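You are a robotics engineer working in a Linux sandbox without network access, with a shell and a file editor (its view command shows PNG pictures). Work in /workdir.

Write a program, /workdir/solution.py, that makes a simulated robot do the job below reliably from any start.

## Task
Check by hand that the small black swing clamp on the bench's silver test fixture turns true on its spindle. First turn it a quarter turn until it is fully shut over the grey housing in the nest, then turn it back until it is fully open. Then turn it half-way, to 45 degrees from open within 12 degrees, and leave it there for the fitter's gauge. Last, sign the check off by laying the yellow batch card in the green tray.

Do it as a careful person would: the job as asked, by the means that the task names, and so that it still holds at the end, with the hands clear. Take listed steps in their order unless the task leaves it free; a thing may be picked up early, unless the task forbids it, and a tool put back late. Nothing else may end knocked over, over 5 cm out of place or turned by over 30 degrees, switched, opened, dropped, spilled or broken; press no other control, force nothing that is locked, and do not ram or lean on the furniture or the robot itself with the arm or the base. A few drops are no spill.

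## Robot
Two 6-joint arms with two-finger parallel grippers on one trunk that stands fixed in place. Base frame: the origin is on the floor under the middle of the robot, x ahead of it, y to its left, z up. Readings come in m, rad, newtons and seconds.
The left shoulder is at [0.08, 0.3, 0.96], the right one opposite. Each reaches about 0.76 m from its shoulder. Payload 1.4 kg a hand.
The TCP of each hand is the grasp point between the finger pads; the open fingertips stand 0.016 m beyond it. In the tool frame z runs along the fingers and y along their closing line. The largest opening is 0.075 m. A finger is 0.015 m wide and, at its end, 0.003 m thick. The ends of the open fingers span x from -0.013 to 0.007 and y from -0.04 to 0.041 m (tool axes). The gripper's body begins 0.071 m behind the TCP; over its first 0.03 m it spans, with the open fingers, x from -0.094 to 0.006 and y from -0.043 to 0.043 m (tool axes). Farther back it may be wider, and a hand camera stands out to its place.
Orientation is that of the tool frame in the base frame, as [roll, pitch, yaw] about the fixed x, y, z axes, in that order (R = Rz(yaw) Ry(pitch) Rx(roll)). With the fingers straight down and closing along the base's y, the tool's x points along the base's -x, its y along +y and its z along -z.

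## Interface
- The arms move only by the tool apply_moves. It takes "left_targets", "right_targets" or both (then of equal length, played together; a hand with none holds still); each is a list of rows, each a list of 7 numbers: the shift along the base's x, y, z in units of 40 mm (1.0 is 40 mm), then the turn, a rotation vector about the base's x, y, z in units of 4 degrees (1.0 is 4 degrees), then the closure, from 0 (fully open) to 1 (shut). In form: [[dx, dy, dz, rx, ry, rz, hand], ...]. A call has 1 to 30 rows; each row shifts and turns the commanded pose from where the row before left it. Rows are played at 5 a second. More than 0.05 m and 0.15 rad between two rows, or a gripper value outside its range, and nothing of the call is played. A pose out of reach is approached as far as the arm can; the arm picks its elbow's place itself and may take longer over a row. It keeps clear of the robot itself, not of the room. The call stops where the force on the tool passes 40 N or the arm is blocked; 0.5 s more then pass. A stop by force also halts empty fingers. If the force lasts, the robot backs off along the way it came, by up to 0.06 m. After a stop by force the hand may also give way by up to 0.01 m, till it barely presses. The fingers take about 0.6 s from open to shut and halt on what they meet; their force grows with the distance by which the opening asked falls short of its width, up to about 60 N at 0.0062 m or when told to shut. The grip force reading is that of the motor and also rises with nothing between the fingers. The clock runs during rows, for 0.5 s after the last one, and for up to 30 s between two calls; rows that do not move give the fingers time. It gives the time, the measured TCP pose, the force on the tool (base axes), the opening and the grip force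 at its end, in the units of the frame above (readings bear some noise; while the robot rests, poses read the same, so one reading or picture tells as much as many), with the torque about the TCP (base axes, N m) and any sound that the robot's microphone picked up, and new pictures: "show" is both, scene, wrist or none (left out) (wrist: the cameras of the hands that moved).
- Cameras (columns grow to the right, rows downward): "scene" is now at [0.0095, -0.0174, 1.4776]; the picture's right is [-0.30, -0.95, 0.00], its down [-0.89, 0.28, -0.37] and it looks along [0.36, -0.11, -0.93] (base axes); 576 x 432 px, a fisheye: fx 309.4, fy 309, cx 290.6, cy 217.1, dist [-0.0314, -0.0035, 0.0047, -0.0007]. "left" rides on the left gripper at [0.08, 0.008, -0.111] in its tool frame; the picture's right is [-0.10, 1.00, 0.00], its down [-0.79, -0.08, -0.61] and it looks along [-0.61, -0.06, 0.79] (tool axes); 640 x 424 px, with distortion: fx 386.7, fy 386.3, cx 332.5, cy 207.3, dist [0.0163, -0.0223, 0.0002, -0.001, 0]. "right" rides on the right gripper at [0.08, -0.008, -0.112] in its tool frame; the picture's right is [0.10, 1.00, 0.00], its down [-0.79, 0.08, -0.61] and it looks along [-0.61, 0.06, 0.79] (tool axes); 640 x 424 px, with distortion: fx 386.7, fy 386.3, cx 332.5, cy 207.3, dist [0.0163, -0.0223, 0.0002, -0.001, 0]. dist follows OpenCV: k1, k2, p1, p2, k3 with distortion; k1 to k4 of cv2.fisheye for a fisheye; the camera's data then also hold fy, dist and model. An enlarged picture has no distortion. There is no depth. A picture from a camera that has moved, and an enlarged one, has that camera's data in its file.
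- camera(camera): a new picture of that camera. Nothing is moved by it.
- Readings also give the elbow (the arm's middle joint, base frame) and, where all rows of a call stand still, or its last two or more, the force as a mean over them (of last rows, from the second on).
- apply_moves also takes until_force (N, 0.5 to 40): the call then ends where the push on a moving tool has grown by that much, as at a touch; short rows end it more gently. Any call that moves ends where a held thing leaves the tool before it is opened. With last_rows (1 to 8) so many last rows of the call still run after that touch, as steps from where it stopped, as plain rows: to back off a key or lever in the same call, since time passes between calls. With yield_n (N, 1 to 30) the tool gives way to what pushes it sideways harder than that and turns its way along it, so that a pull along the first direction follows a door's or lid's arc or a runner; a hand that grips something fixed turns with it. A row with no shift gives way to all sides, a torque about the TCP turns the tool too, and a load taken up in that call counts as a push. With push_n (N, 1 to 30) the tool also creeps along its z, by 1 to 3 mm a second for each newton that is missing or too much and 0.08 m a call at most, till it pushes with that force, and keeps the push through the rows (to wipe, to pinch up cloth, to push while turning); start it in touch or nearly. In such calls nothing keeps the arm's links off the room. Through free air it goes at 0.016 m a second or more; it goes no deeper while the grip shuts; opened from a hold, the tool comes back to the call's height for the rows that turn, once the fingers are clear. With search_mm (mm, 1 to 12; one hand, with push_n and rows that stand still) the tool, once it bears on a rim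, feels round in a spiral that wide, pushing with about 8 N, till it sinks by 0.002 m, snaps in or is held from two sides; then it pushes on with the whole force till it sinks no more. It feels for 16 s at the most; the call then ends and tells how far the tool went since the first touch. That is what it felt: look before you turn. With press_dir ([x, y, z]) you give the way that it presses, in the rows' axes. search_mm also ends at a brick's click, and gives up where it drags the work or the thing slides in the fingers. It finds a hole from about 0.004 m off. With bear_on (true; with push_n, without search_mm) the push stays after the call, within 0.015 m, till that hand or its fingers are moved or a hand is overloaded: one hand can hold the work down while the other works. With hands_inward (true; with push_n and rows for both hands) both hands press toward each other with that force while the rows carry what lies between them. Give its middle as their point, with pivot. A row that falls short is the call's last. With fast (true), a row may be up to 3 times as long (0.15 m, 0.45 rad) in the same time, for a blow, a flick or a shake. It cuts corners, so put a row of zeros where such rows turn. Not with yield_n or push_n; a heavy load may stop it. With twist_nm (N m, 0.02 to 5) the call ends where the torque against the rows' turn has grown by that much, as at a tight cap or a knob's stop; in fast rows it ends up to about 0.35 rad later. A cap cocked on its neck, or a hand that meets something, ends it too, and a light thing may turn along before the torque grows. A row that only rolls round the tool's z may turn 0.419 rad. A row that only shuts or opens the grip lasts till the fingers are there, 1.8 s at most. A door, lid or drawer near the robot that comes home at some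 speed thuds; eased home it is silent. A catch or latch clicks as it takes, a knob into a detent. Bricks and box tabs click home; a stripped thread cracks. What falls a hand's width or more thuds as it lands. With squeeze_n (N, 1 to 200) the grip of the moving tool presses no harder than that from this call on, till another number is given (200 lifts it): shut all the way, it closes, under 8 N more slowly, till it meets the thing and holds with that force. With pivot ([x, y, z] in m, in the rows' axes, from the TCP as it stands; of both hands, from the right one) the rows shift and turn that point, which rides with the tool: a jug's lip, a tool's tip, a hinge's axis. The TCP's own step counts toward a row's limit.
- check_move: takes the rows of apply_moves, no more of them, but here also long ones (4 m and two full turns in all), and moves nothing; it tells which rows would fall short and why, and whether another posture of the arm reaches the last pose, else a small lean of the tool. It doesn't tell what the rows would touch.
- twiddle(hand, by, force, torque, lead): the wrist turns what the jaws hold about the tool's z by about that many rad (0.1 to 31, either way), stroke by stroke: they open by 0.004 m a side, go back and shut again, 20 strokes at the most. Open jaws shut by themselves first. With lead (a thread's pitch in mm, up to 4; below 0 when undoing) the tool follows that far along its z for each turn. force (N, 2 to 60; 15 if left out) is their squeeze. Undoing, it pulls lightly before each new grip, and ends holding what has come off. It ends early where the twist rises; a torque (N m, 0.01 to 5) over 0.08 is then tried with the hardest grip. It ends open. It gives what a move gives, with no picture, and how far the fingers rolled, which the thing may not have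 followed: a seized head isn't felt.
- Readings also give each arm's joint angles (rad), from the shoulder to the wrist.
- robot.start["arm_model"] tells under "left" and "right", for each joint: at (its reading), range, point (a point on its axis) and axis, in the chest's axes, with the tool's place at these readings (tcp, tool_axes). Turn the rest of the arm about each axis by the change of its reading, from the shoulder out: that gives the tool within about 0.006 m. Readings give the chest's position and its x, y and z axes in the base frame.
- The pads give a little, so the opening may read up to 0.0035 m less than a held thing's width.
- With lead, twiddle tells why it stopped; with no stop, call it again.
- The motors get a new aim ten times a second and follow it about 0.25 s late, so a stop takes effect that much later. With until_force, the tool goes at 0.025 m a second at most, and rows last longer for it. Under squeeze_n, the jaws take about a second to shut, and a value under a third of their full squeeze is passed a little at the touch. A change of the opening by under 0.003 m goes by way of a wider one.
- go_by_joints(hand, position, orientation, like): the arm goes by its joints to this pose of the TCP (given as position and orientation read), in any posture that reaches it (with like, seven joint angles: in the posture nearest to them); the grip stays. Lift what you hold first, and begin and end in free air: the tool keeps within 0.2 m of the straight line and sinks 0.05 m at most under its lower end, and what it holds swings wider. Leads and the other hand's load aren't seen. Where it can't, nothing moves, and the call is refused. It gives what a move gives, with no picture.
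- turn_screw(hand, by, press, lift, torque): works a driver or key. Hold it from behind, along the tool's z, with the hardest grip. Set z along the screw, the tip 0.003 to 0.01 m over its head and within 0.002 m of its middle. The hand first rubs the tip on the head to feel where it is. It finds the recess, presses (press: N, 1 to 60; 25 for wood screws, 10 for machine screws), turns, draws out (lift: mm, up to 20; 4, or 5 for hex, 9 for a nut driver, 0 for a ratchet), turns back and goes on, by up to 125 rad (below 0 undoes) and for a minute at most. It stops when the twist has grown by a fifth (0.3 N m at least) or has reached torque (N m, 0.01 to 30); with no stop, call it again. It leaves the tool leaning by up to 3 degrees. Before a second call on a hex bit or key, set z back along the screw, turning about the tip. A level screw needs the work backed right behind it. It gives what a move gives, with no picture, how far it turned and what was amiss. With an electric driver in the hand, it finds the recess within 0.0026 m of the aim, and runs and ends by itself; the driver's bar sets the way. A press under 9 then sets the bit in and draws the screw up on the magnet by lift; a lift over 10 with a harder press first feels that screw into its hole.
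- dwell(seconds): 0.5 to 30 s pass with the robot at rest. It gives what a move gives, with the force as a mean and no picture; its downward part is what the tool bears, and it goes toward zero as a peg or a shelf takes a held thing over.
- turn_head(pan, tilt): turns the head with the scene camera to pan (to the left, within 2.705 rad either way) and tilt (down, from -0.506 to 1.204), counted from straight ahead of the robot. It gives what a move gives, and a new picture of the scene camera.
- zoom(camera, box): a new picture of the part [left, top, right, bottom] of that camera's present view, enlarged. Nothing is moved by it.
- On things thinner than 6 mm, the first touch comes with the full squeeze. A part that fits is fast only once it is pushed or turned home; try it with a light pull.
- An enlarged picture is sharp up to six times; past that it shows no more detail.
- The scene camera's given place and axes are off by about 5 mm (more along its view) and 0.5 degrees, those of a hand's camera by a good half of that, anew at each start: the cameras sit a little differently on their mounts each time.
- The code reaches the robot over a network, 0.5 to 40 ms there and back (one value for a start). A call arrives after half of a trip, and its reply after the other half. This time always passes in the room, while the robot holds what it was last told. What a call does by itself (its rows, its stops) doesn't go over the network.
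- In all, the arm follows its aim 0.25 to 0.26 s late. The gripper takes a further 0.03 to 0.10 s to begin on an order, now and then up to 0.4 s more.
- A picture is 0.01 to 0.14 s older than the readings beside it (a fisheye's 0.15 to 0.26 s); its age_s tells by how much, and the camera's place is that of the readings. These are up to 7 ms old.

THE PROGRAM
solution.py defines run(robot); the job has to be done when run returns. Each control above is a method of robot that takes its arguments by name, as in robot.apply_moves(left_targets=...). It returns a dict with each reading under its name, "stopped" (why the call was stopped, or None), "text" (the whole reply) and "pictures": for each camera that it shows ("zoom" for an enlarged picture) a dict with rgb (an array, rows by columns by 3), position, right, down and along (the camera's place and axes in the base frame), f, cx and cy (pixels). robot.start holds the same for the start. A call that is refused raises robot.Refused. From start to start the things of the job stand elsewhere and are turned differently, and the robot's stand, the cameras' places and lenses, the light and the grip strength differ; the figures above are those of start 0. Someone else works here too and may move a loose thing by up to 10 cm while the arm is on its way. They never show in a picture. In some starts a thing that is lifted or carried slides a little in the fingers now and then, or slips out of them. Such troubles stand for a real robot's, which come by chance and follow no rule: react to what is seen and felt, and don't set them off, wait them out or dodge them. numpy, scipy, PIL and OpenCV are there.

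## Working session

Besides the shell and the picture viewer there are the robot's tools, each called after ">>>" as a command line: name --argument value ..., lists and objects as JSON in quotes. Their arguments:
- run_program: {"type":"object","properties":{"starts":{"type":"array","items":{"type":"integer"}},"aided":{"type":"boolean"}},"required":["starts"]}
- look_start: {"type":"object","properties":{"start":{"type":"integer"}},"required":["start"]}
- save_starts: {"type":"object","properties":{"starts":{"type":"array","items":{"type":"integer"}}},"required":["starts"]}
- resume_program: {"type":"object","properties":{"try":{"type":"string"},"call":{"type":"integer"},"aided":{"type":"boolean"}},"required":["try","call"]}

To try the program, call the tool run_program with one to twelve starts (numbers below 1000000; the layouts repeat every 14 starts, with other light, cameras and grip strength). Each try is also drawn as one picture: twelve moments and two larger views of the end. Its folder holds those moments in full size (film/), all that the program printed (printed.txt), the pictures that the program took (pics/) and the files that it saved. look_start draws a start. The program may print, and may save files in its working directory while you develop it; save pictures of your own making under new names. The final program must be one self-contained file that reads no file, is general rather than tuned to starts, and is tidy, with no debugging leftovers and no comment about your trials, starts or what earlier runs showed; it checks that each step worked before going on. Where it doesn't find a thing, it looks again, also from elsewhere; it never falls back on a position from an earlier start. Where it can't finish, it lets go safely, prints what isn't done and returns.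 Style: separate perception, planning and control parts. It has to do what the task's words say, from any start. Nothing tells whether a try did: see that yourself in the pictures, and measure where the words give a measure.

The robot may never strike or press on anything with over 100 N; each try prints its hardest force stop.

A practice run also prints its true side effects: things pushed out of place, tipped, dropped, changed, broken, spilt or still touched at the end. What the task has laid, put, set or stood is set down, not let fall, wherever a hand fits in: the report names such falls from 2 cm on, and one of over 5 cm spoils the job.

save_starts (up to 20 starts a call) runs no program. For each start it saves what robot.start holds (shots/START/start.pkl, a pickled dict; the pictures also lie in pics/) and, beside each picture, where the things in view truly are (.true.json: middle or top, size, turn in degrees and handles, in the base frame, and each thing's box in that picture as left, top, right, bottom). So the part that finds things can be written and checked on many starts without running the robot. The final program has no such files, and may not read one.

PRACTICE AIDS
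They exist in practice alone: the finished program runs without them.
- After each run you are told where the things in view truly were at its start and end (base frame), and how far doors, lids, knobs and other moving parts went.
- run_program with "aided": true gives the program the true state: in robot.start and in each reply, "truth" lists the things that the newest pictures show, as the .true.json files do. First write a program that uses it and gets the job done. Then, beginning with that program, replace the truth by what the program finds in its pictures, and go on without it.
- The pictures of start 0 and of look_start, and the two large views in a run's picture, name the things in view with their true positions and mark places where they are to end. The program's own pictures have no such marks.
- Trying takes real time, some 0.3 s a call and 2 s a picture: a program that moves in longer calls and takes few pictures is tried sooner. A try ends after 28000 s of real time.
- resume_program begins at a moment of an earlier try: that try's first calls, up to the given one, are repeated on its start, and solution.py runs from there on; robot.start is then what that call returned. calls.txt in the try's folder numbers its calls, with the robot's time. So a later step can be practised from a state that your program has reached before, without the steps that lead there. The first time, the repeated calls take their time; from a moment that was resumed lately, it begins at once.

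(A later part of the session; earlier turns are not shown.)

View /workdir/runs/030_start103/film.png

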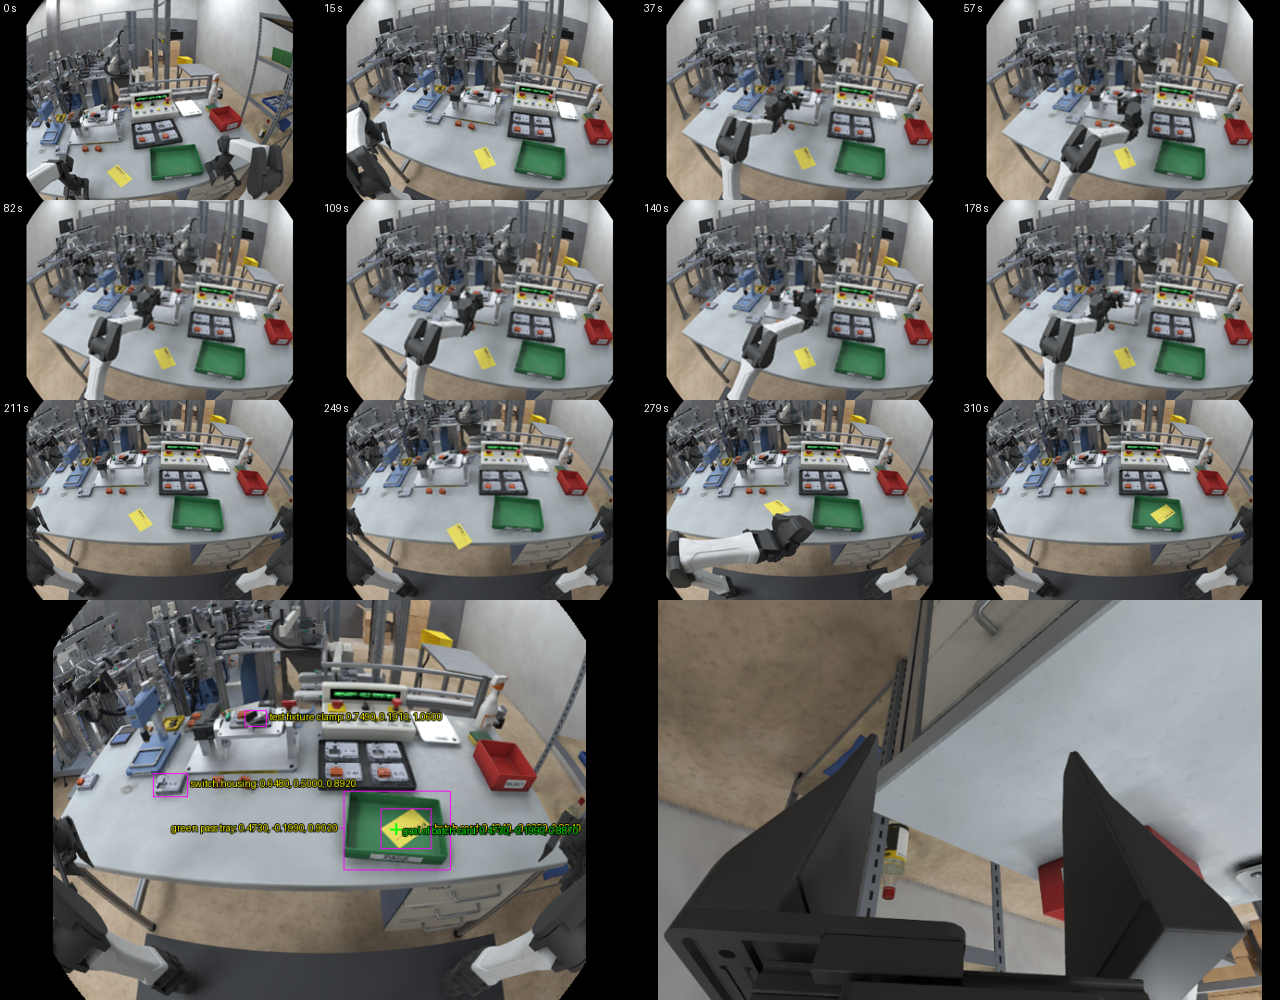

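>>> run_program --starts '[101,103,110]' --aided true

```text
start 101: the program ran to its end; ended at 324 s after 168 calls; force stops 0; side effects: none; picture: runs/031_start101/film.png
truly, at the start (base frame, m): test fixture clamp middle [0.738, 0.137, 1.064], turned to 0.0 degrees (shut 90.0, open 0.0); batch card middle [0.418, -0.078, 0.88], turned -68.0 degrees; green pass tray middle [0.478, -0.313, 0.902], turned 100.0 degrees; terminal block middle [0.65, 0.201, 0.893], turned -87.0 degrees; terminal block middle [0.645, 0.111, 0.893], turned -114.0 degrees; top drawer middle [0.552, -0.555, 0.676], slid to 0.0 (shut 0.0, open 0.42); terminal block middle [0.669, -0.31, 0.905], turned -87.0 degrees; switch housing middle [0.682, -0.331, 0.896], turned -87.0 degrees; switch housing middle [0.648, 0.45, 0.892], turned -87.0 degrees; switch housing middle [0.682, -0.187, 0.896], turned -90.0 degrees; terminal block middle [0.67, -0.165, 0.905], turned -90.0 degrees
truly, at the end (base frame, m): test fixture clamp middle [0.749, 0.142, 1.06], turned to 46.1 degrees (shut 90.0, open 0.0); batch card middle [0.493, -0.318, 0.884], turned -94.0 degrees; green pass tray middle [0.478, -0.313, 0.902], turned 100.0 degrees; switch housing middle [0.648, 0.45, 0.892], turned -87.0 degrees
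truly, parts that move: test fixture clamp turns from 90 (shut) to 0 (open) degrees: 0 at the start, 0 to 90 on the way, 46.1 at the end; top drawer slides from 0 (shut) to 420 (open) mm: 0 at the start, 0 to 0 on the way, 0 at the end; press ram slides from -1 (shut) to 52 (open) mm: -0 at the start, -0 to -0 on the way, -0 at the end; press lever turns from 0 (shut) to 70 (open) degrees: -0 at the start, -0 to -0 on the way, -0 at the end; test fixture clamp spindle slides from 0 (shut) to 8 (open) mm: 0 at the start, 0 to 8 on the way, 4.1 at the end; test fixture tilting table turns from 0 (shut) to 65 (open) degrees: 0 at the start, 0 to 0 on the way, 0 at the end; test fixture clamp pad slides from 0 (shut) to 3 (open) mm: -0 at the start, -0 to 1.2 on the way, -0 at the end; air valve turns from 0 (shut) to 90 (open) degrees: 90 at the start, 90 to 90 on the way, 90 at the end
The clamp stands at 90 degrees from open.
The clamp stands at -0 degrees from open.
The clamp stands at 46 degrees from open.
The card lies in the tray.
Done.

start 103: the program ran to its end; ended at 318 s after 167 calls; force stops 0; side effects: card was dropped, not set down; batch card was let fall 5 cm into its place; picture: runs/031_start103/film.png
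truly, at the start (base frame, m): test fixture clamp middle [0.738, 0.187, 1.064], turned to 0.0 degrees (shut 90.0, open 0.0); batch card middle [0.452, 0.101, 0.88], turned -144.0 degrees; green pass tray middle [0.473, -0.199, 0.902], turned -98.0 degrees; terminal block middle [0.65, 0.315, 0.893], turned -87.0 degrees; terminal block middle [0.645, 0.225, 0.893], turned -114.0 degrees; top drawer middle [0.552, -0.505, 0.676], slid to 0.0 (shut 0.0, open 0.42); switch housing middle [0.648, 0.5, 0.892], turned -87.0 degrees; terminal block middle [0.669, -0.196, 0.905], turned -87.0 degrees; switch housing middle [0.682, -0.217, 0.896], turned -87.0 degrees
truly, at the end (base frame, m): test fixture clamp middle [0.749, 0.192, 1.06], turned to 46.9 degrees (shut 90.0, open 0.0); batch card middle [0.482, -0.23, 0.884], turned 117.0 degrees; green pass tray middle [0.473, -0.199, 0.902], turned -98.0 degrees; switch housing middle [0.648, 0.5, 0.892], turned -87.0 degrees
truly, parts that move: test fixture clamp turns from 90 (shut) to 0 (open) degrees: 0 at the start, 0 to 90 on the way, 46.9 at the end; top drawer slides from 0 (shut) to 420 (open) mm: 0 at the start, 0 to 0 on the way, 0 at the end; press ram slides from -1 (shut) to 52 (open) mm: -0 at the start, -0 to -0 on the way, -0 at the end; test fixture clamp spindle slides from 0 (shut) to 8 (open) mm: 0 at the start, 0 to 8 on the way, 4.2 at the end; press lever turns from 0 (shut) to 70 (open) degrees: -0 at the start, -0 to -0 on the way, -0 at the end; test fixture tilting table turns from 0 (shut) to 65 (open) degrees: 0 at the start, 0 to 0 on the way, 0 at the end; test fixture clamp pad slides from 0 (shut) to 3 (open) mm: -0 at the start, -0 to 1.2 on the way, -0 at the end; air valve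 turns from 0 (shut) to 90 (open) degrees: 90 at the start, 90 to 90 on the way, 90 at the end
The clamp stands at 90 degrees from open.
The clamp stands at 0 degrees from open.
The clamp stands at 47 degrees from open.
The card lies in the tray.
Done.

start 110: the program ran to its end; ended at 340 s after 174 calls; force stops 1, the hardest at 40 N; side effects: none; picture: runs/031_start110/film.png
truly, at the start (base frame, m): test fixture clamp middle [0.738, 0.137, 1.064], turned to 0.0 degrees (shut 90.0, open 0.0); batch card middle [0.4, 0.052, 0.88], turned 59.0 degrees; green pass tray middle [0.394, -0.25, 0.902], turned -89.0 degrees; terminal block middle [0.583, 0.3, 0.893], turned -87.0 degrees; terminal block middle [0.578, 0.21, 0.893], turned -114.0 degrees; switch housing middle [0.648, 0.45, 0.892], turned -87.0 degrees
truly, at the end (base frame, m): test fixture clamp middle [0.748, 0.141, 1.06], turned to 43.4 degrees (shut 90.0, open 0.0); batch card middle [0.43, -0.241, 0.884], turned 102.0 degrees; green pass tray middle [0.394, -0.25, 0.902], turned -89.0 degrees; terminal block middle [0.583, 0.3, 0.893], turned -87.0 degrees
truly, parts that move: test fixture clamp turns from 90 (shut) to 0 (open) degrees: 0 at the start, 0 to 90 on the way, 43.4 at the end; press ram slides from -1 (shut) to 52 (open) mm: -0 at the start, -0 to -0 on the way, -0 at the end; press lever turns from 0 (shut) to 70 (open) degrees: -0 at the start, -0 to -0 on the way, -0 at the end; test fixture clamp spindle slides from 0 (shut) to 8 (open) mm: 0 at the start, 0 to 8 on the way, 3.9 at the end; test fixture tilting table turns from 0 (shut) to 65 (open) degrees: 0 at the start, 0 to 0 on the way, 0 at the end; test fixture clamp pad slides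 from 0 (shut) to 3 (open) mm: -0 at the start, -0 to 1.2 on the way, -0 at the end; air valve turns from 0 (shut) to 90 (open) degrees: 90 at the start, 90 to 90 on the way, 90 at the end; main switch turns from 0 (shut) to 90 (open) degrees: 90 at the start, 90 to 90 on the way, 90 at the end
The clamp stands at 90 degrees from open.
Trying again: the left arm was stopped: stopped in row 4 (left hand): the force on the tool passed its limit at 40 N (the readings are from after the stop); the commanded pose is now the measured one
The clamp stands at -0 degrees from open.
The clamp stands at 44 degrees from open.
The card lies in the tray.
Done.
```

```bash
cd /workdir/runs; for s in 103 101; do echo == $s; sed -n '/pinch<transfer/,$p' 031_start$s/log.txt | grep -v "card_near\|V miss" | cut -c1-175; done; tail -16 031_start103/calls.txt | tr '\n' ';'
```

```text
== 103
M 269 l pinch<transfer [0.253, 0.087, 0.958] yaw4 e [0, -4, 2] F [0, 0, 2] Tz 0.0 w 0.0497 el2.26     card [0.357, 0.098, 0.88] -145.0 0
V find [(0.371 0.106 0.883 h35.1 t2.5) [-2.3, -2.6, -1.2] 0.649] q [1.0, 0.68, 1.0, 0.67] cpu1.1
M 273 l reach<pinch [0.277, 0.093, 0.891] yaw4 e [1, -4, 3] F [0, 1, 0] Tz 0.0 w 0.0497 el2.46     card [0.357, 0.098, 0.88] -145.0 0
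V hand_near (0.257 0.095 0.897 h93.8 t65.7) q [0.42] cpu0.1
M 275 l reach<pinch [0.294, 0.093, 0.889] yaw5 e [0, 0, 2] F [-1, 2, 1] Tz 0.02 w 0.0497 el2.45     card [0.357, 0.098, 0.88] -145.0 0
V hand_near (0.275 0.095 0.896 h94.2 t65.5) q [0.45] cpu0.1
M 276 l reach<pinch [0.303, 0.089, 0.889] yaw4 e [0, -1, 2] F [-2, -1, 0] Tz 0.01 w 0.0497 el2.44     card [0.357, 0.098, 0.88] -145.0 0
M 280 l set_jaws<pinch [0.307, 0.088, 0.901] yaw5 e [4, -2, 14] F [0, 0, 3] Tz -0.03 w 0.0022 el2.43     card [0.364, 0.099, 0.892] -144.0 9
M 283 l transfer [0.319, 0.089, 0.949] yaw4 e [1, 0, -3] F [-1, 0, -2] Tz 0.05 w 0.0 el2.33     card [0.371, 0.098, 0.923] -143.0 24
M 287 l transfer [0.372, 0.09, 1.037] yaw4 e [-1, 1, 0] F [-3, 2, -1] Tz 0.1 w 0.0 el2.07     card [0.425, 0.099, 1.013] -143.0 24
V sees_held_card True q [] cpu0.0
V held_card (0.423 0.107 1.013 h37.1 t22.6) q [0.87, 0.87] cpu0.3
V tray (0.464 -0.190 0.889 h82.4 t0.1) q [0.78, 0.78, 0.78, 0.78] cpu0.3
V plan_lay [[[0.448, -0.144, 0.953] -73.319 0.007] [0.009, 0.076] 30.465] q [] cpu1.0
M 294 l go_over<carry [0.449, -0.145, 1.046] yaw-73 e [1, -1, 4] F [-3, 3, 0] Tz 0.01 w 0.0 el1.61     card [0.467, -0.209, 1.033] 141.0 23
V sees_held_card True q [] cpu0.0
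V held_card None q [0.54, 0.53] cpu0.3
V tray (0.463 -0.190 0.889 h82.5 t0.0) q [0.41, 0.43, 0.46] cpu0.2
V sees_held_card True q [] cpu0.0
V tray_has_moved False q [] cpu0.0
M 297 l reach<lay [0.45, -0.147, 0.982] yaw-73 e [2, -3, 7] F [1, -1, 2] Tz 0.0 w 0.0 el1.75     card [0.467, -0.209, 0.967] 140.0 23
M 303 l lay<transfer [0.456, -0.163, 0.922] yaw-73 e [4, -2, 6] F [-3, 4, -2] Tz -0.01 w 0.0341 el0.98     card [0.482, -0.23, 0.884] 117.0 0
M 306 l lay<transfer [0.447, -0.14, 0.945] yaw-73 e [2, -7, -6] F [3, -5, 0] Tz 0.05 w 0.0341 el1.08     card [0.482, -0.23, 0.884] 117.0 0
M 308 l lay<transfer [0.44, -0.113, 0.986] yaw-73 e [3, -4, -7] F [2, -3, 0] Tz 0.07 w 0.0341 el1.10     card [0.482, -0.23, 0.884] 117.0 0
M 309 l rest [0.439, -0.111, 0.996] yaw-73 e [2, -3, -8] F [0, 0, -2] Tz 0.05 w 0.0341 el1.06     card [0.482, -0.23, 0.884] 117.0 0
M 313 l travel<rest [0.493, 0.289, 1.022] yaw-21 e [259, -218, -27] F [7, 0, 2] Tz -0.06 w 0.0341 el1.27     card [0.482, -0.23, 0.884] 117.0 0
M 318 l travel<rest [0.238, 0.505, 1.05] yaw49 e [5, -1, 1] F [3, 2, 2] Tz -0.02 w 0.0341 el1.57     card [0.482, -0.23, 0.884] 117.0 0
V tray (0.464 -0.190 0.889 h82.4 t0.1) q [0.84, 0.84, 0.84] cpu0.2
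V survey [(0.472 -0.223 0.894 h116.7 t0.1) (0.464 -0.190 0.889 h82.4 t0.1) (0.388 -0.213 0.894 h-6.7 t0.0)] q [0.84, 0.84, 0.84] cpu0.7
The card lies in the tray.
Done.
== 101
M 279 r pinch<transfer [0.26, -0.057, 0.962] yaw-4 e [0, -1, 3] F [0, 0, 2] Tz 0.01 w 0.0505 el2.13     card [0.342, -0.072, 0.88] -69.0 0
V find [(0.339 -0.067 0.877 h109.4 t4.2) [2.7, -4.0, 0.1] 0.680] q [0.94, 0.69, 0.94, 0.84] cpu1.1
M 283 r reach<pinch [0.261, -0.049, 0.882] yaw-4 e [0, -2, 2] F [0, -1, 2] Tz -0.01 w 0.0505 el2.22     card [0.342, -0.072, 0.88] -69.0 0
V hand_near (0.260 -0.052 0.898 h-94.0 t65.0) q [0.37] cpu0.1
M 284 r reach<pinch [0.281, -0.053, 0.882] yaw-4 e [0, -2, 0] F [-2, 3, -2] Tz -0.06 w 0.0505 el2.27     card [0.342, -0.072, 0.88] -69.0 0
V hand_near (0.279 -0.054 0.898 h-94.0 t65.9) q [0.38] cpu0.1
M 286 r reach<pinch [0.293, -0.054, 0.884] yaw-4 e [-1, -2, 1] F [-1, 4, -2] Tz -0.03 w 0.0505 el2.28     card [0.342, -0.072, 0.88] -69.0 0
M 291 r set_jaws<pinch [0.298, -0.056, 0.904] yaw-5 e [5, -3, 21] F [1, 0, 3] Tz 0.18 w 0.0 el2.29     card [0.345, -0.075, 0.894] -72.0 18
M 293 r transfer [0.308, -0.056, 0.944] yaw-4 e [0, -3, -4] F [0, -1, -3] Tz -0.05 w 0.0 el2.21     card [0.353, -0.072, 0.926] -71.0 25
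M 297 r transfer [0.361, -0.058, 1.019] yaw-4 e [-2, -6, -1] F [-1, -3, -1] Tz -0.02 w 0.0 el2.02     card [0.405, -0.074, 1.0] -71.0 25
V sees_held_card True q [] cpu0.0
V held_card (0.401 -0.076 1.013 h108.7 t25.1) q [0.87, 0.87] cpu0.2
V tray (0.477 -0.314 0.892 h100.3 t0.2) q [0.93, 0.94, 0.94, 0.93] cpu0.3
V plan_lay [[[0.448, -0.296, 0.939] -17.689 0.026] [0.014, 0.048] -112.949] q [] cpu0.9
M 303 r go_over<carry [0.446, -0.297, 1.024] yaw-18 e [-2, -1, -5] F [-1, 0, -2] Tz -0.05 w 0.0 el2.20     card [0.481, -0.32, 1.0] -86.0 34
V sees_held_card True q [] cpu0.0
V held_card None q [0.28] cpu0.1
V tray None q [0.37, 0.32, 0.1] cpu0.2
V sees_held_card True q [] cpu0.0
V tray_has_moved False q [] cpu0.0
M 306 r reach<lay [0.452, -0.295, 0.972] yaw-17 e [2, 1, 3] F [0, 0, 2] Tz 0.02 w 0.0 el2.36     card [0.487, -0.319, 0.949] -86.0 32
M 310 r lay<transfer [0.45, -0.299, 0.935] yaw-18 e [-15, 4, 21] F [-6, -2, -1] Tz 0.03 w 0.0109 el2.36     card [0.485, -0.319, 0.908] -86.0 38
M 313 r lay<transfer [0.465, -0.304, 0.916] yaw-17 e [0, -1, 1] F [-2, -1, -1] Tz -0.03 w 0.0341 el2.01     card [0.493, -0.318, 0.884] -94.0 0
M 317 r lay<transfer [0.438, -0.295, 0.942] yaw-18 e [0, -1, -6] F [0, -1, -2] Tz 0.07 w 0.0341 el2.02     card [0.493, -0.318, 0.884] -94.0 0
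M 318 r lay<transfer [0.414, -0.288, 0.984] yaw-18 e [1, -2, -6] F [0, -1, -3] Tz 0.04 w 0.0341 el1.96     card [0.493, -0.318, 0.884] -94.0 0
M 320 r rest [0.415, -0.288, 0.999] yaw-18 e [2, -2, -5] F [0, 0, -3] Tz 0.06 w 0.0341 el1.91     card [0.493, -0.318, 0.884] -94.0 0
M 324 r travel<rest [0.234, -0.509, 1.048] yaw-51 e [1, -2, 0] F [0, 1, -1] Tz -0.02 w 0.0341 el1.57     card [0.493, -0.318, 0.884] -94.0 0
V tray (0.476 -0.314 0.892 h100.3 t0.2) q [1.0, 1.0, 1.0] cpu0.2
V survey [(0.489 -0.320 0.899 h85.9 t0.1) (0.476 -0.314 0.892 h100.3 t0.2) (0.400 -0.338 0.899 h11.2 t0.0)] q [1.0, 1.0, 1.0] cpu0.7
The card lies in the tray.
Done.
152 287.1 s camera;153 287.2 s zoom;154 293.5 s apply_moves;155 293.5 s camera;156 293.5 s camera;157 293.6 s zoom;158 294.1 s camera;159 296.7 s apply_moves;160 303.0 s apply_moves;161 306.1 s apply_moves;162 308.1 s apply_moves;163 309.0 s apply_moves;164 313.3 s apply_moves;165 317.6 s apply_moves;166 317.6 s camera;167 317.7 s zoom;
```

```bash
cd /workdir/runs; sed -n '/clamp stands at 90/,/clamp stands at -0/p' 031_start110/log.txt | cut -c1-170; grep "V find_clamp\|grip_range" 031_start110/log.txt | head -3
```

```text
The clamp stands at 90 degrees from open.
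V grip_range [-8 -52.208 25.792] q [] cpu0.5
V plan_stroke [False 0.141 -8 90.258 37.910] q [] cpu0.5
M 98 l circle_to<take_hold [0.666, 0.15, 1.061] yaw0 e [-3, 0, 3] F [-7, 3, 0] Tz 0.0 w 0.0399 el1.71     ang 90.0
M 100 l take_hold<turn_to [0.685, 0.147, 1.042] yaw1 e [-3, -3, -1] F [-4, 1, 0] Tz 0.01 w 0.0399 el1.62     ang 90.0
V find [(0.760 0.155 1.032 h-1.4 t1.7) [-1.4, -0.3, -3.0] 0.680] q [0.85, 0.32, 0.85, 0.47] cpu1.9
M 103 l reach<take_hold [0.712, 0.154, 1.057] yaw0 e [-3, -3, 3] F [-10, 2, 0] Tz 0.04 w 0.0399 el1.46     ang 90.0
M 104 l reach<take_hold [0.713, 0.155, 1.054] yaw-0 e [-2, -3, 4] F [-5, 1, 0] Tz 0.03 w 0.0399 el1.46     ang 90.0
V find [(0.756 0.156 1.032 h-0.2 t5.2) [-1.4, -0.3, -3.0] 0.680] q [0.86, 0.3, 0.86, 0.42] cpu1.8
M 107 l reach<take_hold [0.725, 0.156, 1.056] yaw0 e [-3, -3, 4] F [-6, 2, 0] Tz 0.04 w 0.0399 el1.38     ang 90.0
M 111 l reach<take_hold [0.757, 0.156, 1.06] yaw0 e [-2, -2, 5] F [-8, 1, -1] Tz 0.0 w 0.0399 el1.14     ang 90.0
M 113 l set_jaws<take_hold [0.757, 0.156, 1.061] yaw-0 e [-2, -3, 5] F [-5, 1, 0] Tz -0.21 w 0.0074 el1.13     ang 90.0
M 118 l swing<turn_to [0.754, 0.151, 1.067] yaw-51 e [-6, -4, 7] F [1, 1, 2] Tz -0.06 w 0.0075 el0.58     ang 39.4
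M 120 l set_jaws<let_go [0.757, 0.153, 1.067] yaw-51 e [-3, -2, 7] F [0, 0, 1] Tz -0.09 w 0.0395 el0.58     ang 39.4
M 124 l let_go<turn_to [0.705, 0.222, 1.057] yaw-50 e [4, -3, -14] F [2, 0, -1] Tz 0.05 w 0.0395 el1.20     ang 39.4
M 125 l circle_to<inspect [0.694, 0.229, 1.042] yaw-49 e [2, -2, -12] F [9, 1, -1] Tz 0.01 w 0.0395 el1.32     ang 39.4
V clamp_angle 39.469 q [0.58, 0.33, 0.22, 0.79] cpu0.7
V grip_range [-8 -51.710 25.290] q [] cpu0.5
V plan_stroke [True 25.290 -8 39.469 0.000] q [] cpu0.5
M 130 l circle_to<take_hold [0.68, 0.12, 1.062] yaw26 e [0, 0, 1] F [-5, 3, -1] Tz -0.01 w 0.0665 el1.26     ang 39.4
M 132 l take_hold<turn_to [0.697, 0.12, 1.047] yaw26 e [-3, -1, 2] F [-7, 2, 0] Tz 0.06 w 0.0665 el1.16     ang 39.4
V find [(0.759 0.156 1.037 h-52.2 t5.4) [-1.4, -0.3, -3.0] 0.680] q [0.73, 0.5, 0.73, 0.45] cpu2.2
M 136 l reach<take_hold [0.719, 0.128, 1.063] yaw25 e [-4, -2, 4] F [-7, 3, 0] Tz 0.05 w 0.0665 el0.99     ang 39.4
V find [(0.757 0.155 1.035 h-46.4 t4.1) [-1.4, -0.3, -3.0] 0.680] q [0.69, 0.68, 0.68, 0.75] cpu2.3
M 139 l reach<take_hold [0.735, 0.135, 1.063] yaw25 e [-3, -2, 4] F [-6, 2, 0] Tz 0.09 w 0.0665 el0.85     ang 39.4
M 143 l reach<take_hold [0.761, 0.148, 1.068] yaw25 e [-3, -2, 4] F [-6, 2, 1] Tz 0.08 w 0.0665 el0.52     ang 39.4
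M 146 l set_jaws<take_hold [0.762, 0.149, 1.061] yaw26 e [-2, 0, -3] F [-1, 0, 0] Tz 0.04 w 0.0401 el0.49     ang 39.7
M 149 l swing<turn_home [0.758, 0.148, 1.06] yaw-6 e [-2, 1, -7] F [-8, -1, 0] Tz 0.28 w 0.0394 el1.14     ang 13.2
M 151 l swing<turn_home [0.758, 0.147, 1.06] yaw-8 e [-1, 0, -7] F [-2, 0, 0] Tz 0.05 w 0.0392 el1.14  stopped in row 4 (left hand): the force on the tool passed its limi
Trying again: the left arm was stopped: stopped in row 4 (left hand): the force on the tool passed its limit at 40 N (the readings are from after the stop); the commanded
M 152 l set_jaws<let_go [0.758, 0.147, 1.06] yaw-8 e [0, 0, 0] F [-1, 0, 0] Tz -0.01 w 0.0662 el1.14     ang 13.7
M 157 l let_go<turn_to [0.674, 0.16, 1.063] yaw-8 e [4, 0, -8] F [6, 0, -1] Tz -0.05 w 0.0662 el1.69     ang 13.7
M 159 l circle_to<inspect [0.693, 0.229, 1.068] yaw-50 e [-1, -1, 6] F [-6, -1, 0] Tz 0.03 w 0.0662 el1.29     ang 13.7
V clamp_angle 12.918 q [0.3, 0.19, 0.24, 0.85] cpu0.9
V grip_range [-12 -51.765 25.235] q [] cpu0.7
V plan_stroke [True 12.800 -12 12.918 0.000] q [] cpu0.7
M 164 l circle_to<take_hold [0.676, 0.139, 1.064] yaw13 e [-1, 3, 4] F [-1, 1, -1] Tz 0.01 w 0.0662 el1.55     ang 13.7
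M 166 l take_hold<turn_to [0.693, 0.133, 1.051] yaw13 e [-2, 1, 4] F [-6, 3, 1] Tz 0.0 w 0.0662 el1.45     ang 13.7
V find [(0.756 0.153 1.032 h-76.4 t4.8) [-1.4, -0.3, -3.0] 0.680] q [0.82, 0.51, 0.83, 0.51] cpu2.0
M 169 l reach<take_hold [0.71, 0.134, 1.059] yaw13 e [-3, 0, 6] F [-5, 2, 1] Tz 0.06 w 0.0662 el1.33     ang 13.7
M 170 l reach<take_hold [0.71, 0.134, 1.057] yaw13 e [-2, -1, 6] F [-5, 1, 2] Tz 0.04 w 0.0662 el1.33     ang 13.7
V find [(0.756 0.156 1.033 h-78.0 t5.2) [-1.4, -0.3, -3.0] 0.680] q [0.85, 0.78, 0.85, 0.77] cpu1.4
M 173 l reach<take_hold [0.728, 0.142, 1.061] yaw13 e [-2, 0, 6] F [-6, 2, 0] Tz 0.05 w 0.0662 el1.22     ang 13.7
M 176 l reach<take_hold [0.755, 0.146, 1.069] yaw13 e [-2, -1, 7] F [-9, 3, 0] Tz 0.06 w 0.0662 el0.99     ang 13.7
M 179 l set_jaws<take_hold [0.756, 0.148, 1.066] yaw13 e [-1, 1, 5] F [-6, 1, 0] Tz 0.06 w 0.0396 el0.99     ang 14.0
M 180 l swing<turn_home [0.756, 0.148, 1.066] yaw7 e [-1, 0, 4] F [1, -2, 0] Tz 0.16 w 0.0397 el1.08     ang 8.1
M 182 l swing<turn_home [0.755, 0.148, 1.066] yaw6 e [-1, 0, 4] F [0, -2, 0] Tz 0.18 w 0.0397 el1.10     ang 6.7
M 183 l swing<turn_home [0.755, 0.148, 1.066] yaw3 e [-1, 0, 3] F [0, -2, -1] Tz 0.21 w 0.0397 el1.13     ang 4.3
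M 184 l swing<turn_home [0.755, 0.148, 1.066] yaw1 e [-1, 0, 3] F [-3, -1, 0] Tz 0.21 w 0.0396 el1.15     ang 2.7
M 186 l swing<turn_home [0.754, 0.148, 1.066] yaw-0 e [-1, 0, 3] F [-2, -2, 0] Tz 0.24 w 0.0396 el1.17     ang 0.6
M 187 l swing<turn_home [0.754, 0.148, 1.066] yaw-2 e [-1, 0, 3] F [0, -2, 0] Tz 0.64 w 0.0396 el1.17     ang -0.0
M 189 l set_jaws<let_go [0.755, 0.145, 1.067] yaw-4 e [0, -3, 4] F [1, -1, 0] Tz 0.06 w 0.0656 el1.17     ang -0.0
M 193 l let_go<turn_to [0.671, 0.154, 1.06] yaw-5 e [5, 0, -8] F [5, -1, -2] Tz -0.03 w 0.0656 el1.73     ang -0.0
M 196 l circle_to<inspect [0.692, 0.228, 1.059] yaw-50 e [-1, -2, 4] F [-6, 0, 1] Tz 0.02 w 0.0656 el1.32     ang -0.0
V clamp_angle -0.088 q [0.14, 0.11, 0.26, 0.8] cpu0.7
The clamp stands at -0 degrees from open.
V find_clamp (0.746 0.153 1.034 h-90.1 t0.1) q [0.84] cpu0.6
V grip_range [-8 -52.149 24.851] q [] cpu0.5
V grip_range [-8 -52.069 25.931] q [] cpu0.4
```

```bash
cd /workdir/dev; ls; wc -l p*.py; cat p4_plan.py
```

```text
base.py
clean_030.py
dbg.py
dv.py
e1.py
e2.py
e3.py
e4.py
e5.py
e6.py
e7.py
ed.py
fit.py
mk.sh
mont.py
odd.py
p1_head.py
p2_see.py
p3_eyes.py
p4_plan.py
p5_ctl.py
t1.py
t10.py
t11.py
t12.py
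t13.py
t14.py
t15.py
t16.py
t17.py
t18.py
t19.py
t2.py
t20.py
t21.py
t22.py
t23.py
t3.py
t4.py
t5.py
t6.py
t7.py
t8.py
t9.py
  146 p1_head.py
  265 p2_see.py
  197 p3_eyes.py
  310 p4_plan.py
  451 p5_ctl.py
 1369 total
# =============================================================================
# Planning
# =============================================================================


class Kinematics:
    NEUTRAL = np.array([0.0, 0.7, 1.3, 0.3, 1.57, 0.0])
    ELBOW, LEAST_BEND, MARGIN = 2, 0.45, 0.06

    def __init__(self, start, side):
        model, chest = start["arm_model"][side], np.array(start["chest position"])
        self.joints = [i for i, axis in enumerate(model["axis"]) if any(axis)]
        self.at, self.range, points, axes = (np.array(model[key])[self.joints]
                                             for key in ("at", "range", "point", "axis"))
        self.points, self.axes = points + chest, axes / np.linalg.norm(axes, axis=1)[:, None]
        self.tool = Pose(chest + model["tcp"], Rotation.from_matrix(np.transpose(model["tool_axes"])).as_matrix())
        self.shoulder = self.points[0]

    def forward(self, angles):
        """The tool's pose, and each joint's point and axis."""
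        link, points, axes = Pose(np.zeros(3), np.eye(3)), [], []
        for point, axis, turn in zip(self.points, self.axes, angles - self.at):
            points.append(link.place(point))
            axes.append(link.R @ axis)
            turned = rotation(axis * turn)
            link = Pose(link.place(point - turned @ point), link.R @ turned)
        return Pose(link.place(self.tool.p), link.R @ self.tool.R), np.array(points), np.array(axes)

    def solve(self, goal):
        """Joint angles for a pose, clear of the joints' ends and of a straight elbow; or None."""
        low, high = self.range[:, 0] + self.MARGIN, self.range[:, 1] - self.MARGIN
        low[self.ELBOW] = self.LEAST_BEND
        angles = self.NEUTRAL
        for _ in range(40):
            pose, points, axes = self.forward(angles)
            error = np.r_[goal.p - pose.p, 0.2 * cv2.Rodrigues(goal.R @ pose.R.T)[0].ravel()]
            if np.linalg.norm(error) < 3e-4:
                return angles
            jacobian = np.vstack([np.cross(axes, pose.p - points).T, 0.2 * axes.T])
            step = np.linalg.solve(jacobian.T @ jacobian + 1e-4 * np.eye(6), jacobian.T @ error)
            angles = np.clip(angles + step * min(1, 0.4 / abs(step).max()), low, high)
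        return None

    def reaches(self, *poses):
        return all(self.solve(pose) is not None for pose in poses)

    def bend(self, pose):
        """How far the elbow is bent (rad) with the tool at this pose; 0 if it is out of reach."""
        angles = self.solve(pose)
        return 0 if angles is None else angles[self.ELBOW]

    def azimuth(self, point):
        return bearing(point - self.shoulder)


def rest_pose(kinematics, aside=50):
    """Drawn in above the bench's level and swung outward, out of the head camera's way."""
    yaw = aside * np.sign(kinematics.shoulder[1])
    return Pose(kinematics.shoulder + spin(yaw) @ [0.27, 0, 0.13], tool_axes(yaw, 75))


# ---- The clamp --------------------------------------------------------------

Stroke = namedtuple("Stroke", "by_ends yaw dip start end")
GRIP_HEIGHT = 0.026         # of the TCP above the underside of the clamp's arm
MOST_SKEW = 18              # between the closing line and the tab held by its ends
MOST_ALIGNING = 14          # turn that closing on the tab's faces may give it
# Dips of the hand and least bends of the elbow, from the most comfortable to the farthest reaching.
# Pointing upward lowers the wrist; a straighter elbow makes its friction read as a greater force.
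GRIP_POSTURES = ((-4, 0.7), (-4, 0.6), (-8, 0.6), (-8, 0.45), (-12, 0.45))


def grip_pose(post, heading, angle, yaw, dip, by_ends=False):
    """The hand on the tab of a clamp that points toward heading."""
    on_tab = spin(heading) @ [TAB_MIDDLE if by_ends else 0, 0, clamp_lift(angle) + GRIP_HEIGHT]
    return Pose(post + on_tab, tool_axes(yaw, dip)).backed(0.002 * by_ends)


def grip_range(kinematics, post, open_heading):
    """A dip, and the least and greatest yaw with which the hand then gets to the tab."""
    azimuth = kinematics.azimuth(post)
    post = post + spin(azimuth) @ [0.004, 0, 0]

    def limit(dip, bend, way):
        yaw = azimuth
        while kinematics.bend(grip_pose(post, open_heading + HALF_WAY, HALF_WAY, yaw + way, dip, way > 0)) >= bend:
            yaw += way
        return yaw

    for dip, bend in GRIP_POSTURES:
        low, high = limit(dip, bend, -1), limit(dip, bend, 1)
        if high - low >= 77:
            break
    return dip, low, high


def plan_stroke(kinematics, post, open_heading, angle, goal):
    """The grip that takes the clamp nearest to the goal without letting go, or None."""
    dip, low, high = grip_range(kinematics, post, open_heading)
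    strokes = []
    yaw = np.clip(open_heading + angle, low, high)
    if abs(yaw - open_heading - angle) <= MOST_ALIGNING:
        strokes.append(Stroke(False, yaw, dip, yaw - open_heading,
                              np.clip(open_heading + goal, low, high) - open_heading))
    square = open_heading + 90
    skew = max(np.clip(square + goal - high, 0, MOST_SKEW), square + angle - high)
    if skew <= MOST_SKEW + 6:
        strokes.append(Stroke(True, square + angle - skew, dip, angle, min(goal, high + skew - square)))
    strokes = [stroke for stroke in strokes if abs(stroke.end - goal) < max(abs(angle - goal) - 1, 1)]
    return min(strokes, key=lambda stroke: abs(stroke.end - goal), default=None)


# ---- The card ---------------------------------------------------------------

Press = namedtuple("Press", "point shift hand merit")
Lay = namedtuple("Lay", "path room")
OVERHANG = 0.038            # wanted, of the card's outermost corner
LEAST_INSET = 0.016         # planned, of the card's middle from the edge
FINGER_INSET = 0.016        # least, of pressing fingers, which would else tip the card off
CREEP = 0.25                # share of a slide by which they creep ahead on the card
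PINCH_DIP, PINCH_OPENING = 25, 0.05
LAY_OPENING = 0.034
CARRY_ROOM = 0.05           # over the rim, since the hand may be lower than it reads
HOVER = 0.09                # height from which the hand comes down to the card


def overhang(card, edge):
    return -edge.local(card.place(CARD[0][1]))[:, 0].min()


def inset(card, edge):
    return edge.local(card.p)[0]


def wanted_inset(card, edge):
    return max(overhang(card, edge) + inset(card, edge) - OVERHANG, LEAST_INSET)


def gap_to_tray(card, tray):
    rim, corners = rectangle(TRAY_SIZE)[:, :2], CARD[0][1]
    card_outside = outside_by(rim, tray.local(card.place(corners))[:, :2]).min()
    tray_outside = outside_by(corners[:, :2], card.local(tray.place(rectangle(TRAY_SIZE)))[:, :2]).min()
    return min(card_outside, tray_outside)


def hand_hull(opening):
    """Points on the outside of the fingers, the gripper's body and the camera, in the tool frame."""
    sections = ((TIP, -0.013, 0.003), (0.0, -0.022, 0.006), (-0.02, -0.035, 0.011),
                (-0.045, -0.06, 0.02), (-0.071, -0.094, 0.028))
    fingers = [(x, side * (opening / 2 + thickness), z)
               for z, back, thickness in sections for x in (back, 0.007) for side in (-1, 1)]
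    body = [(x, y, z) for x in (-0.094, 0.006) for y in (-0.045, 0.045) for z in (-0.071, -0.101, -0.13)]
    camera = [(x, y, z) for x in (0.066, 0.094) for y in (-0.022, 0.022) for z in (-0.126, -0.098)]
    return np.array(fingers + body + camera)


def clears_tray(hand, opening, tray):
    hull = hand.place(hand_hull(opening))
    beside, above = -tray_margin(hull, tray) - TRAY_WALL, hull[:, 2] - tray.p[2] - TRAY_HEIGHT
    return np.maximum(beside, above).min() > 0.012


def pinch_pose(kinematics, card, edge):
    """The hand with its fingertips above and below the middle of what overhangs."""
    along = np.arange(-0.09, 0.09, 0.001)
    line = edge.place(np.c_[np.full(len(along), -0.013), along + edge.local(card.p)[1], 0 * along])
    chord = line[outside_by(CARD[0][1][:, :2], card.local(line)[:, :2]) < 0]
    if not len(chord):
        return None
    outward = np.sign(kinematics.shoulder[1])
    axes = tool_axes(edge.heading + 4 * outward, PINCH_DIP, 90 * outward)
    off_edge = np.clip(overhang(card, edge) - 0.014, 0.006, 0.011)
    tips = chord.mean(0) + edge.R[:, 0] * (0.013 - off_edge) + axes[:, 0] * 0.002
    return Pose(tips, axes).backed(TIP)


def in_jaws(card):
    """A card's pose in the tool frame, laid into the plane between the shut fingers."""
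    length = card.R[:, 0] * [1, 0, 1] / np.hypot(card.R[0, 0], card.R[2, 0])
    normal = np.array([0, np.sign(card.R[1, 2]), 0])
    return Pose(card.p * [1, 0, 1], np.c_[length, np.cross(normal, length), normal])


def pinched(card, hand):
    """The pose in the tool frame that a level card takes when the fingers shut on it."""
    axes = tool_axes(bearing(hand.R[:, 2]), 0, 90 * np.sign(hand.R[2, 1]))
    return in_jaws(Pose(hand.backed(-TIP).p, axes).backed(TIP).relative(card))


def can_pinch(kinematics, card, tray, edge):
    """The card overhangs well, clear of the tray, and not too far across the robot's body."""
    if not -0.012 < inset(card, edge) - wanted_inset(card, edge) < 0.006 or gap_to_tray(card, tray) < 0.008:
        return False
    pose = pinch_pose(kinematics, card, edge)
    return (pose is not None and pose.p[1] * np.sign(kinematics.shoulder[1]) > -0.045
            and clears_tray(pose, PINCH_OPENING, tray)
            and kinematics.reaches(*(pose.shifted([x, 0, z]) for x, z in
                                     ((-0.04, 0), (-0.04, HOVER), (0, 0), (0.02, 0.14), (0.07, 0.14)))))


def plan_slides(kinematics, card, tray, edge):
    """Straight shifts that take the card to a place where this arm can pinch it, or None."""
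    if can_pinch(kinematics, card, tray, edge):
        return []
    outward = edge.R[:, 0] * (wanted_inset(card, edge) - inset(card, edge))
    least_gap = min(gap_to_tray(card, tray) - 0.002, 0.015)

    def free(*corners):
        return all(gap_to_tray(card.shifted(a + (b - a) * t), tray) > least_gap
                   for a, b in zip(corners, corners[1:]) for t in np.linspace(0, 1, 12))

    for aside in sorted(np.arange(-0.30, 0.301, 0.02), key=abs):
        sideways = edge.R[:, 1] * aside
        shift = outward + sideways
        if all(gap_to_tray(card.shifted(shift), tray) > 0.02 and
               can_pinch(kinematics, card.shifted(shift + edge.R[:, 1] * miss), tray, edge) for miss in (-0.01, 0.01)):
            if free(0 * shift, shift):
                return [shift]
            if free(0 * shift, sideways, shift):
                return [sideways, outward]
    return None


def press_point(card, edge, shift):
    """Where to press so that the fingers stay on the card and over the bench."""
    wanted = edge.R[:, 0] * max(FINGER_INSET + 0.012 - inset(card.shifted(shift), edge), 0) - CREEP * shift
    points = card.p + np.linspace(0, 1, 30)[:, None] * wanted
    return points[outside_by(CARD[0][1][:, :2], card.local(points)[:, :2]) < -0.015][-1]


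def plan_press(kinematics, card, tray, edge, shift):
    """The steepest hand that can press on the card and slide it by the shift, or by a part of it; or None."""
    for share in (1, 0.5, 0.25):
        part = share * shift
        point = press_point(card, edge, part)
        for aside, dip in product((0, 20, -20, 40, -40), range(75, 44, -5)):
            hand = Pose(point, tool_axes(kinematics.azimuth(point + part / 2) + aside, dip)).backed(TIP)
            if (all(clears_tray(hand.shifted(t * part), 0, tray) for t in np.linspace(0, 1, 10))
                    and kinematics.reaches(*(hand.shifted(along + height * UP)
                                             for along in (0, part) for height in (-0.02, HOVER)))):
                return Press(point, part, hand, share * (dip - abs(aside) / 4))
    return None


def lay_dip(height):
    """The hand steepens as it sinks into the tray, to keep clear of the rim."""
    return np.interp(height, (0.014, 0.06), (58, PINCH_DIP))


def lay_path(spot, yaw, roll, held):
    """Poses and openings that let a held card down, from where its far edge bears."""
    heights = np.arange(0.02, 0.08, 0.001)
    far_edge = heights - (held.place(CARD[0][1])[:, 2].max() - TIP) * np.sin(np.radians(lay_dip(heights)))
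    path = []
    for step, height in enumerate(np.linspace(heights[abs(far_edge).argmin()], 0.014, 7)):
        axes, opening = tool_axes(yaw, lay_dip(height), roll), LAY_OPENING * min(step / 4, 1)
        lower_tip = [0, -np.sign(axes[2, 1]) * opening / 2, TIP]
        path.append((Pose(spot + UP * height - axes @ lower_tip, axes), opening))
    return path


def carried(hand, held, tray):
    """The hand at the height at which the held card passes over the tray's rim."""
    lowest = hand.place(held.place(CARD[0][1]))[:, 2].min()
    return hand.shifted(UP * (tray.p[2] + TRAY_HEIGHT + CARRY_ROOM - lowest))


def plan_put_back(hand, held, card, tray, edge):
    """The path that lays the card, which this hand has pinched, farther in on the bench."""
    shifts = [edge.R @ [inward, aside, 0] for inward in (0.06, 0.04, 0.02) for aside in (0, 0.03, -0.03)]
    shift = max(shifts, key=lambda shift: min(gap_to_tray(card.shifted(shift), tray), 0.025))
    spot = np.r_[hand.backed(-TIP).p[:2], card.p[2]] + shift
    return lay_path(spot, bearing(hand.R[:, 2]), 90 * np.sign(hand.R[2, 1]), held)


def plan_lay(kinematics, held, tray):
    """The way of laying the card (given in the tool frame) with the most room, or None."""
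    roll = 90 * np.sign(kinematics.shoulder[1])
    spots = tray.place([(x, y, TRAY_FLOOR) for x in np.arange(-0.11, 0.111, 0.005)
                        for y in np.arange(-0.08, 0.081, 0.005)])
    azimuth, options = kinematics.azimuth(tray.p), []
    for yaw in azimuth + np.arange(-80, 81, 8):
        path = lay_path(np.zeros(3), yaw, roll, held)
        laid = (held.place(CARD[0][1]) - [0, 0, TIP]) @ tool_axes(yaw, 0, roll).T
        laid = np.vstack([laid + spin(yaw) @ [ahead, 0, 0] for ahead in (0, 0.012)])
        room = tray_margin(spots[:, None] + laid, tray).min(1)
        hand = np.vstack([pose.place(hand_hull(opening)) for pose, opening in path])
        above_rim = hand[:, 2] + TRAY_FLOOR - TRAY_HEIGHT
        low = above_rim < 0.03
        clear = np.maximum(tray_margin(spots[:, None] + hand[low], tray), 1.5 * above_rim[low])
        room = np.minimum(np.minimum(room, clear.min(1)), 0.03) + 0.05 * room
        options.append((room.max() - 4e-5 * abs(yaw - azimuth), yaw, spots[room.argmax()]))
    for room, yaw, spot in sorted(options, key=lambda option: -option[0]):
        path = lay_path(spot, yaw, roll, held)
        first, last = path[0][0], path[-1][0]
        if room > -0.005 and kinematics.reaches(carried(first, held, tray), first, last, last.backed(0.09)):
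            return Lay(path, room)
    return None


def plan_pick(kinematics, card, tray, edge):
    """The effort for this arm to get the card into the tray, and the slides that come first."""
    slides = plan_slides(kinematics, card, tray, edge)
    if slides is None:
        return np.inf, None
    card = card.shifted(sum(slides))
    lay = plan_lay(kinematics, pinched(card, pinch_pose(kinematics, card, edge)), tray)
    if lay is None:
        return np.inf, None
    return sum(np.abs(slide).sum() + 0.05 for slide in slides) - 4 * lay.room, slides
```

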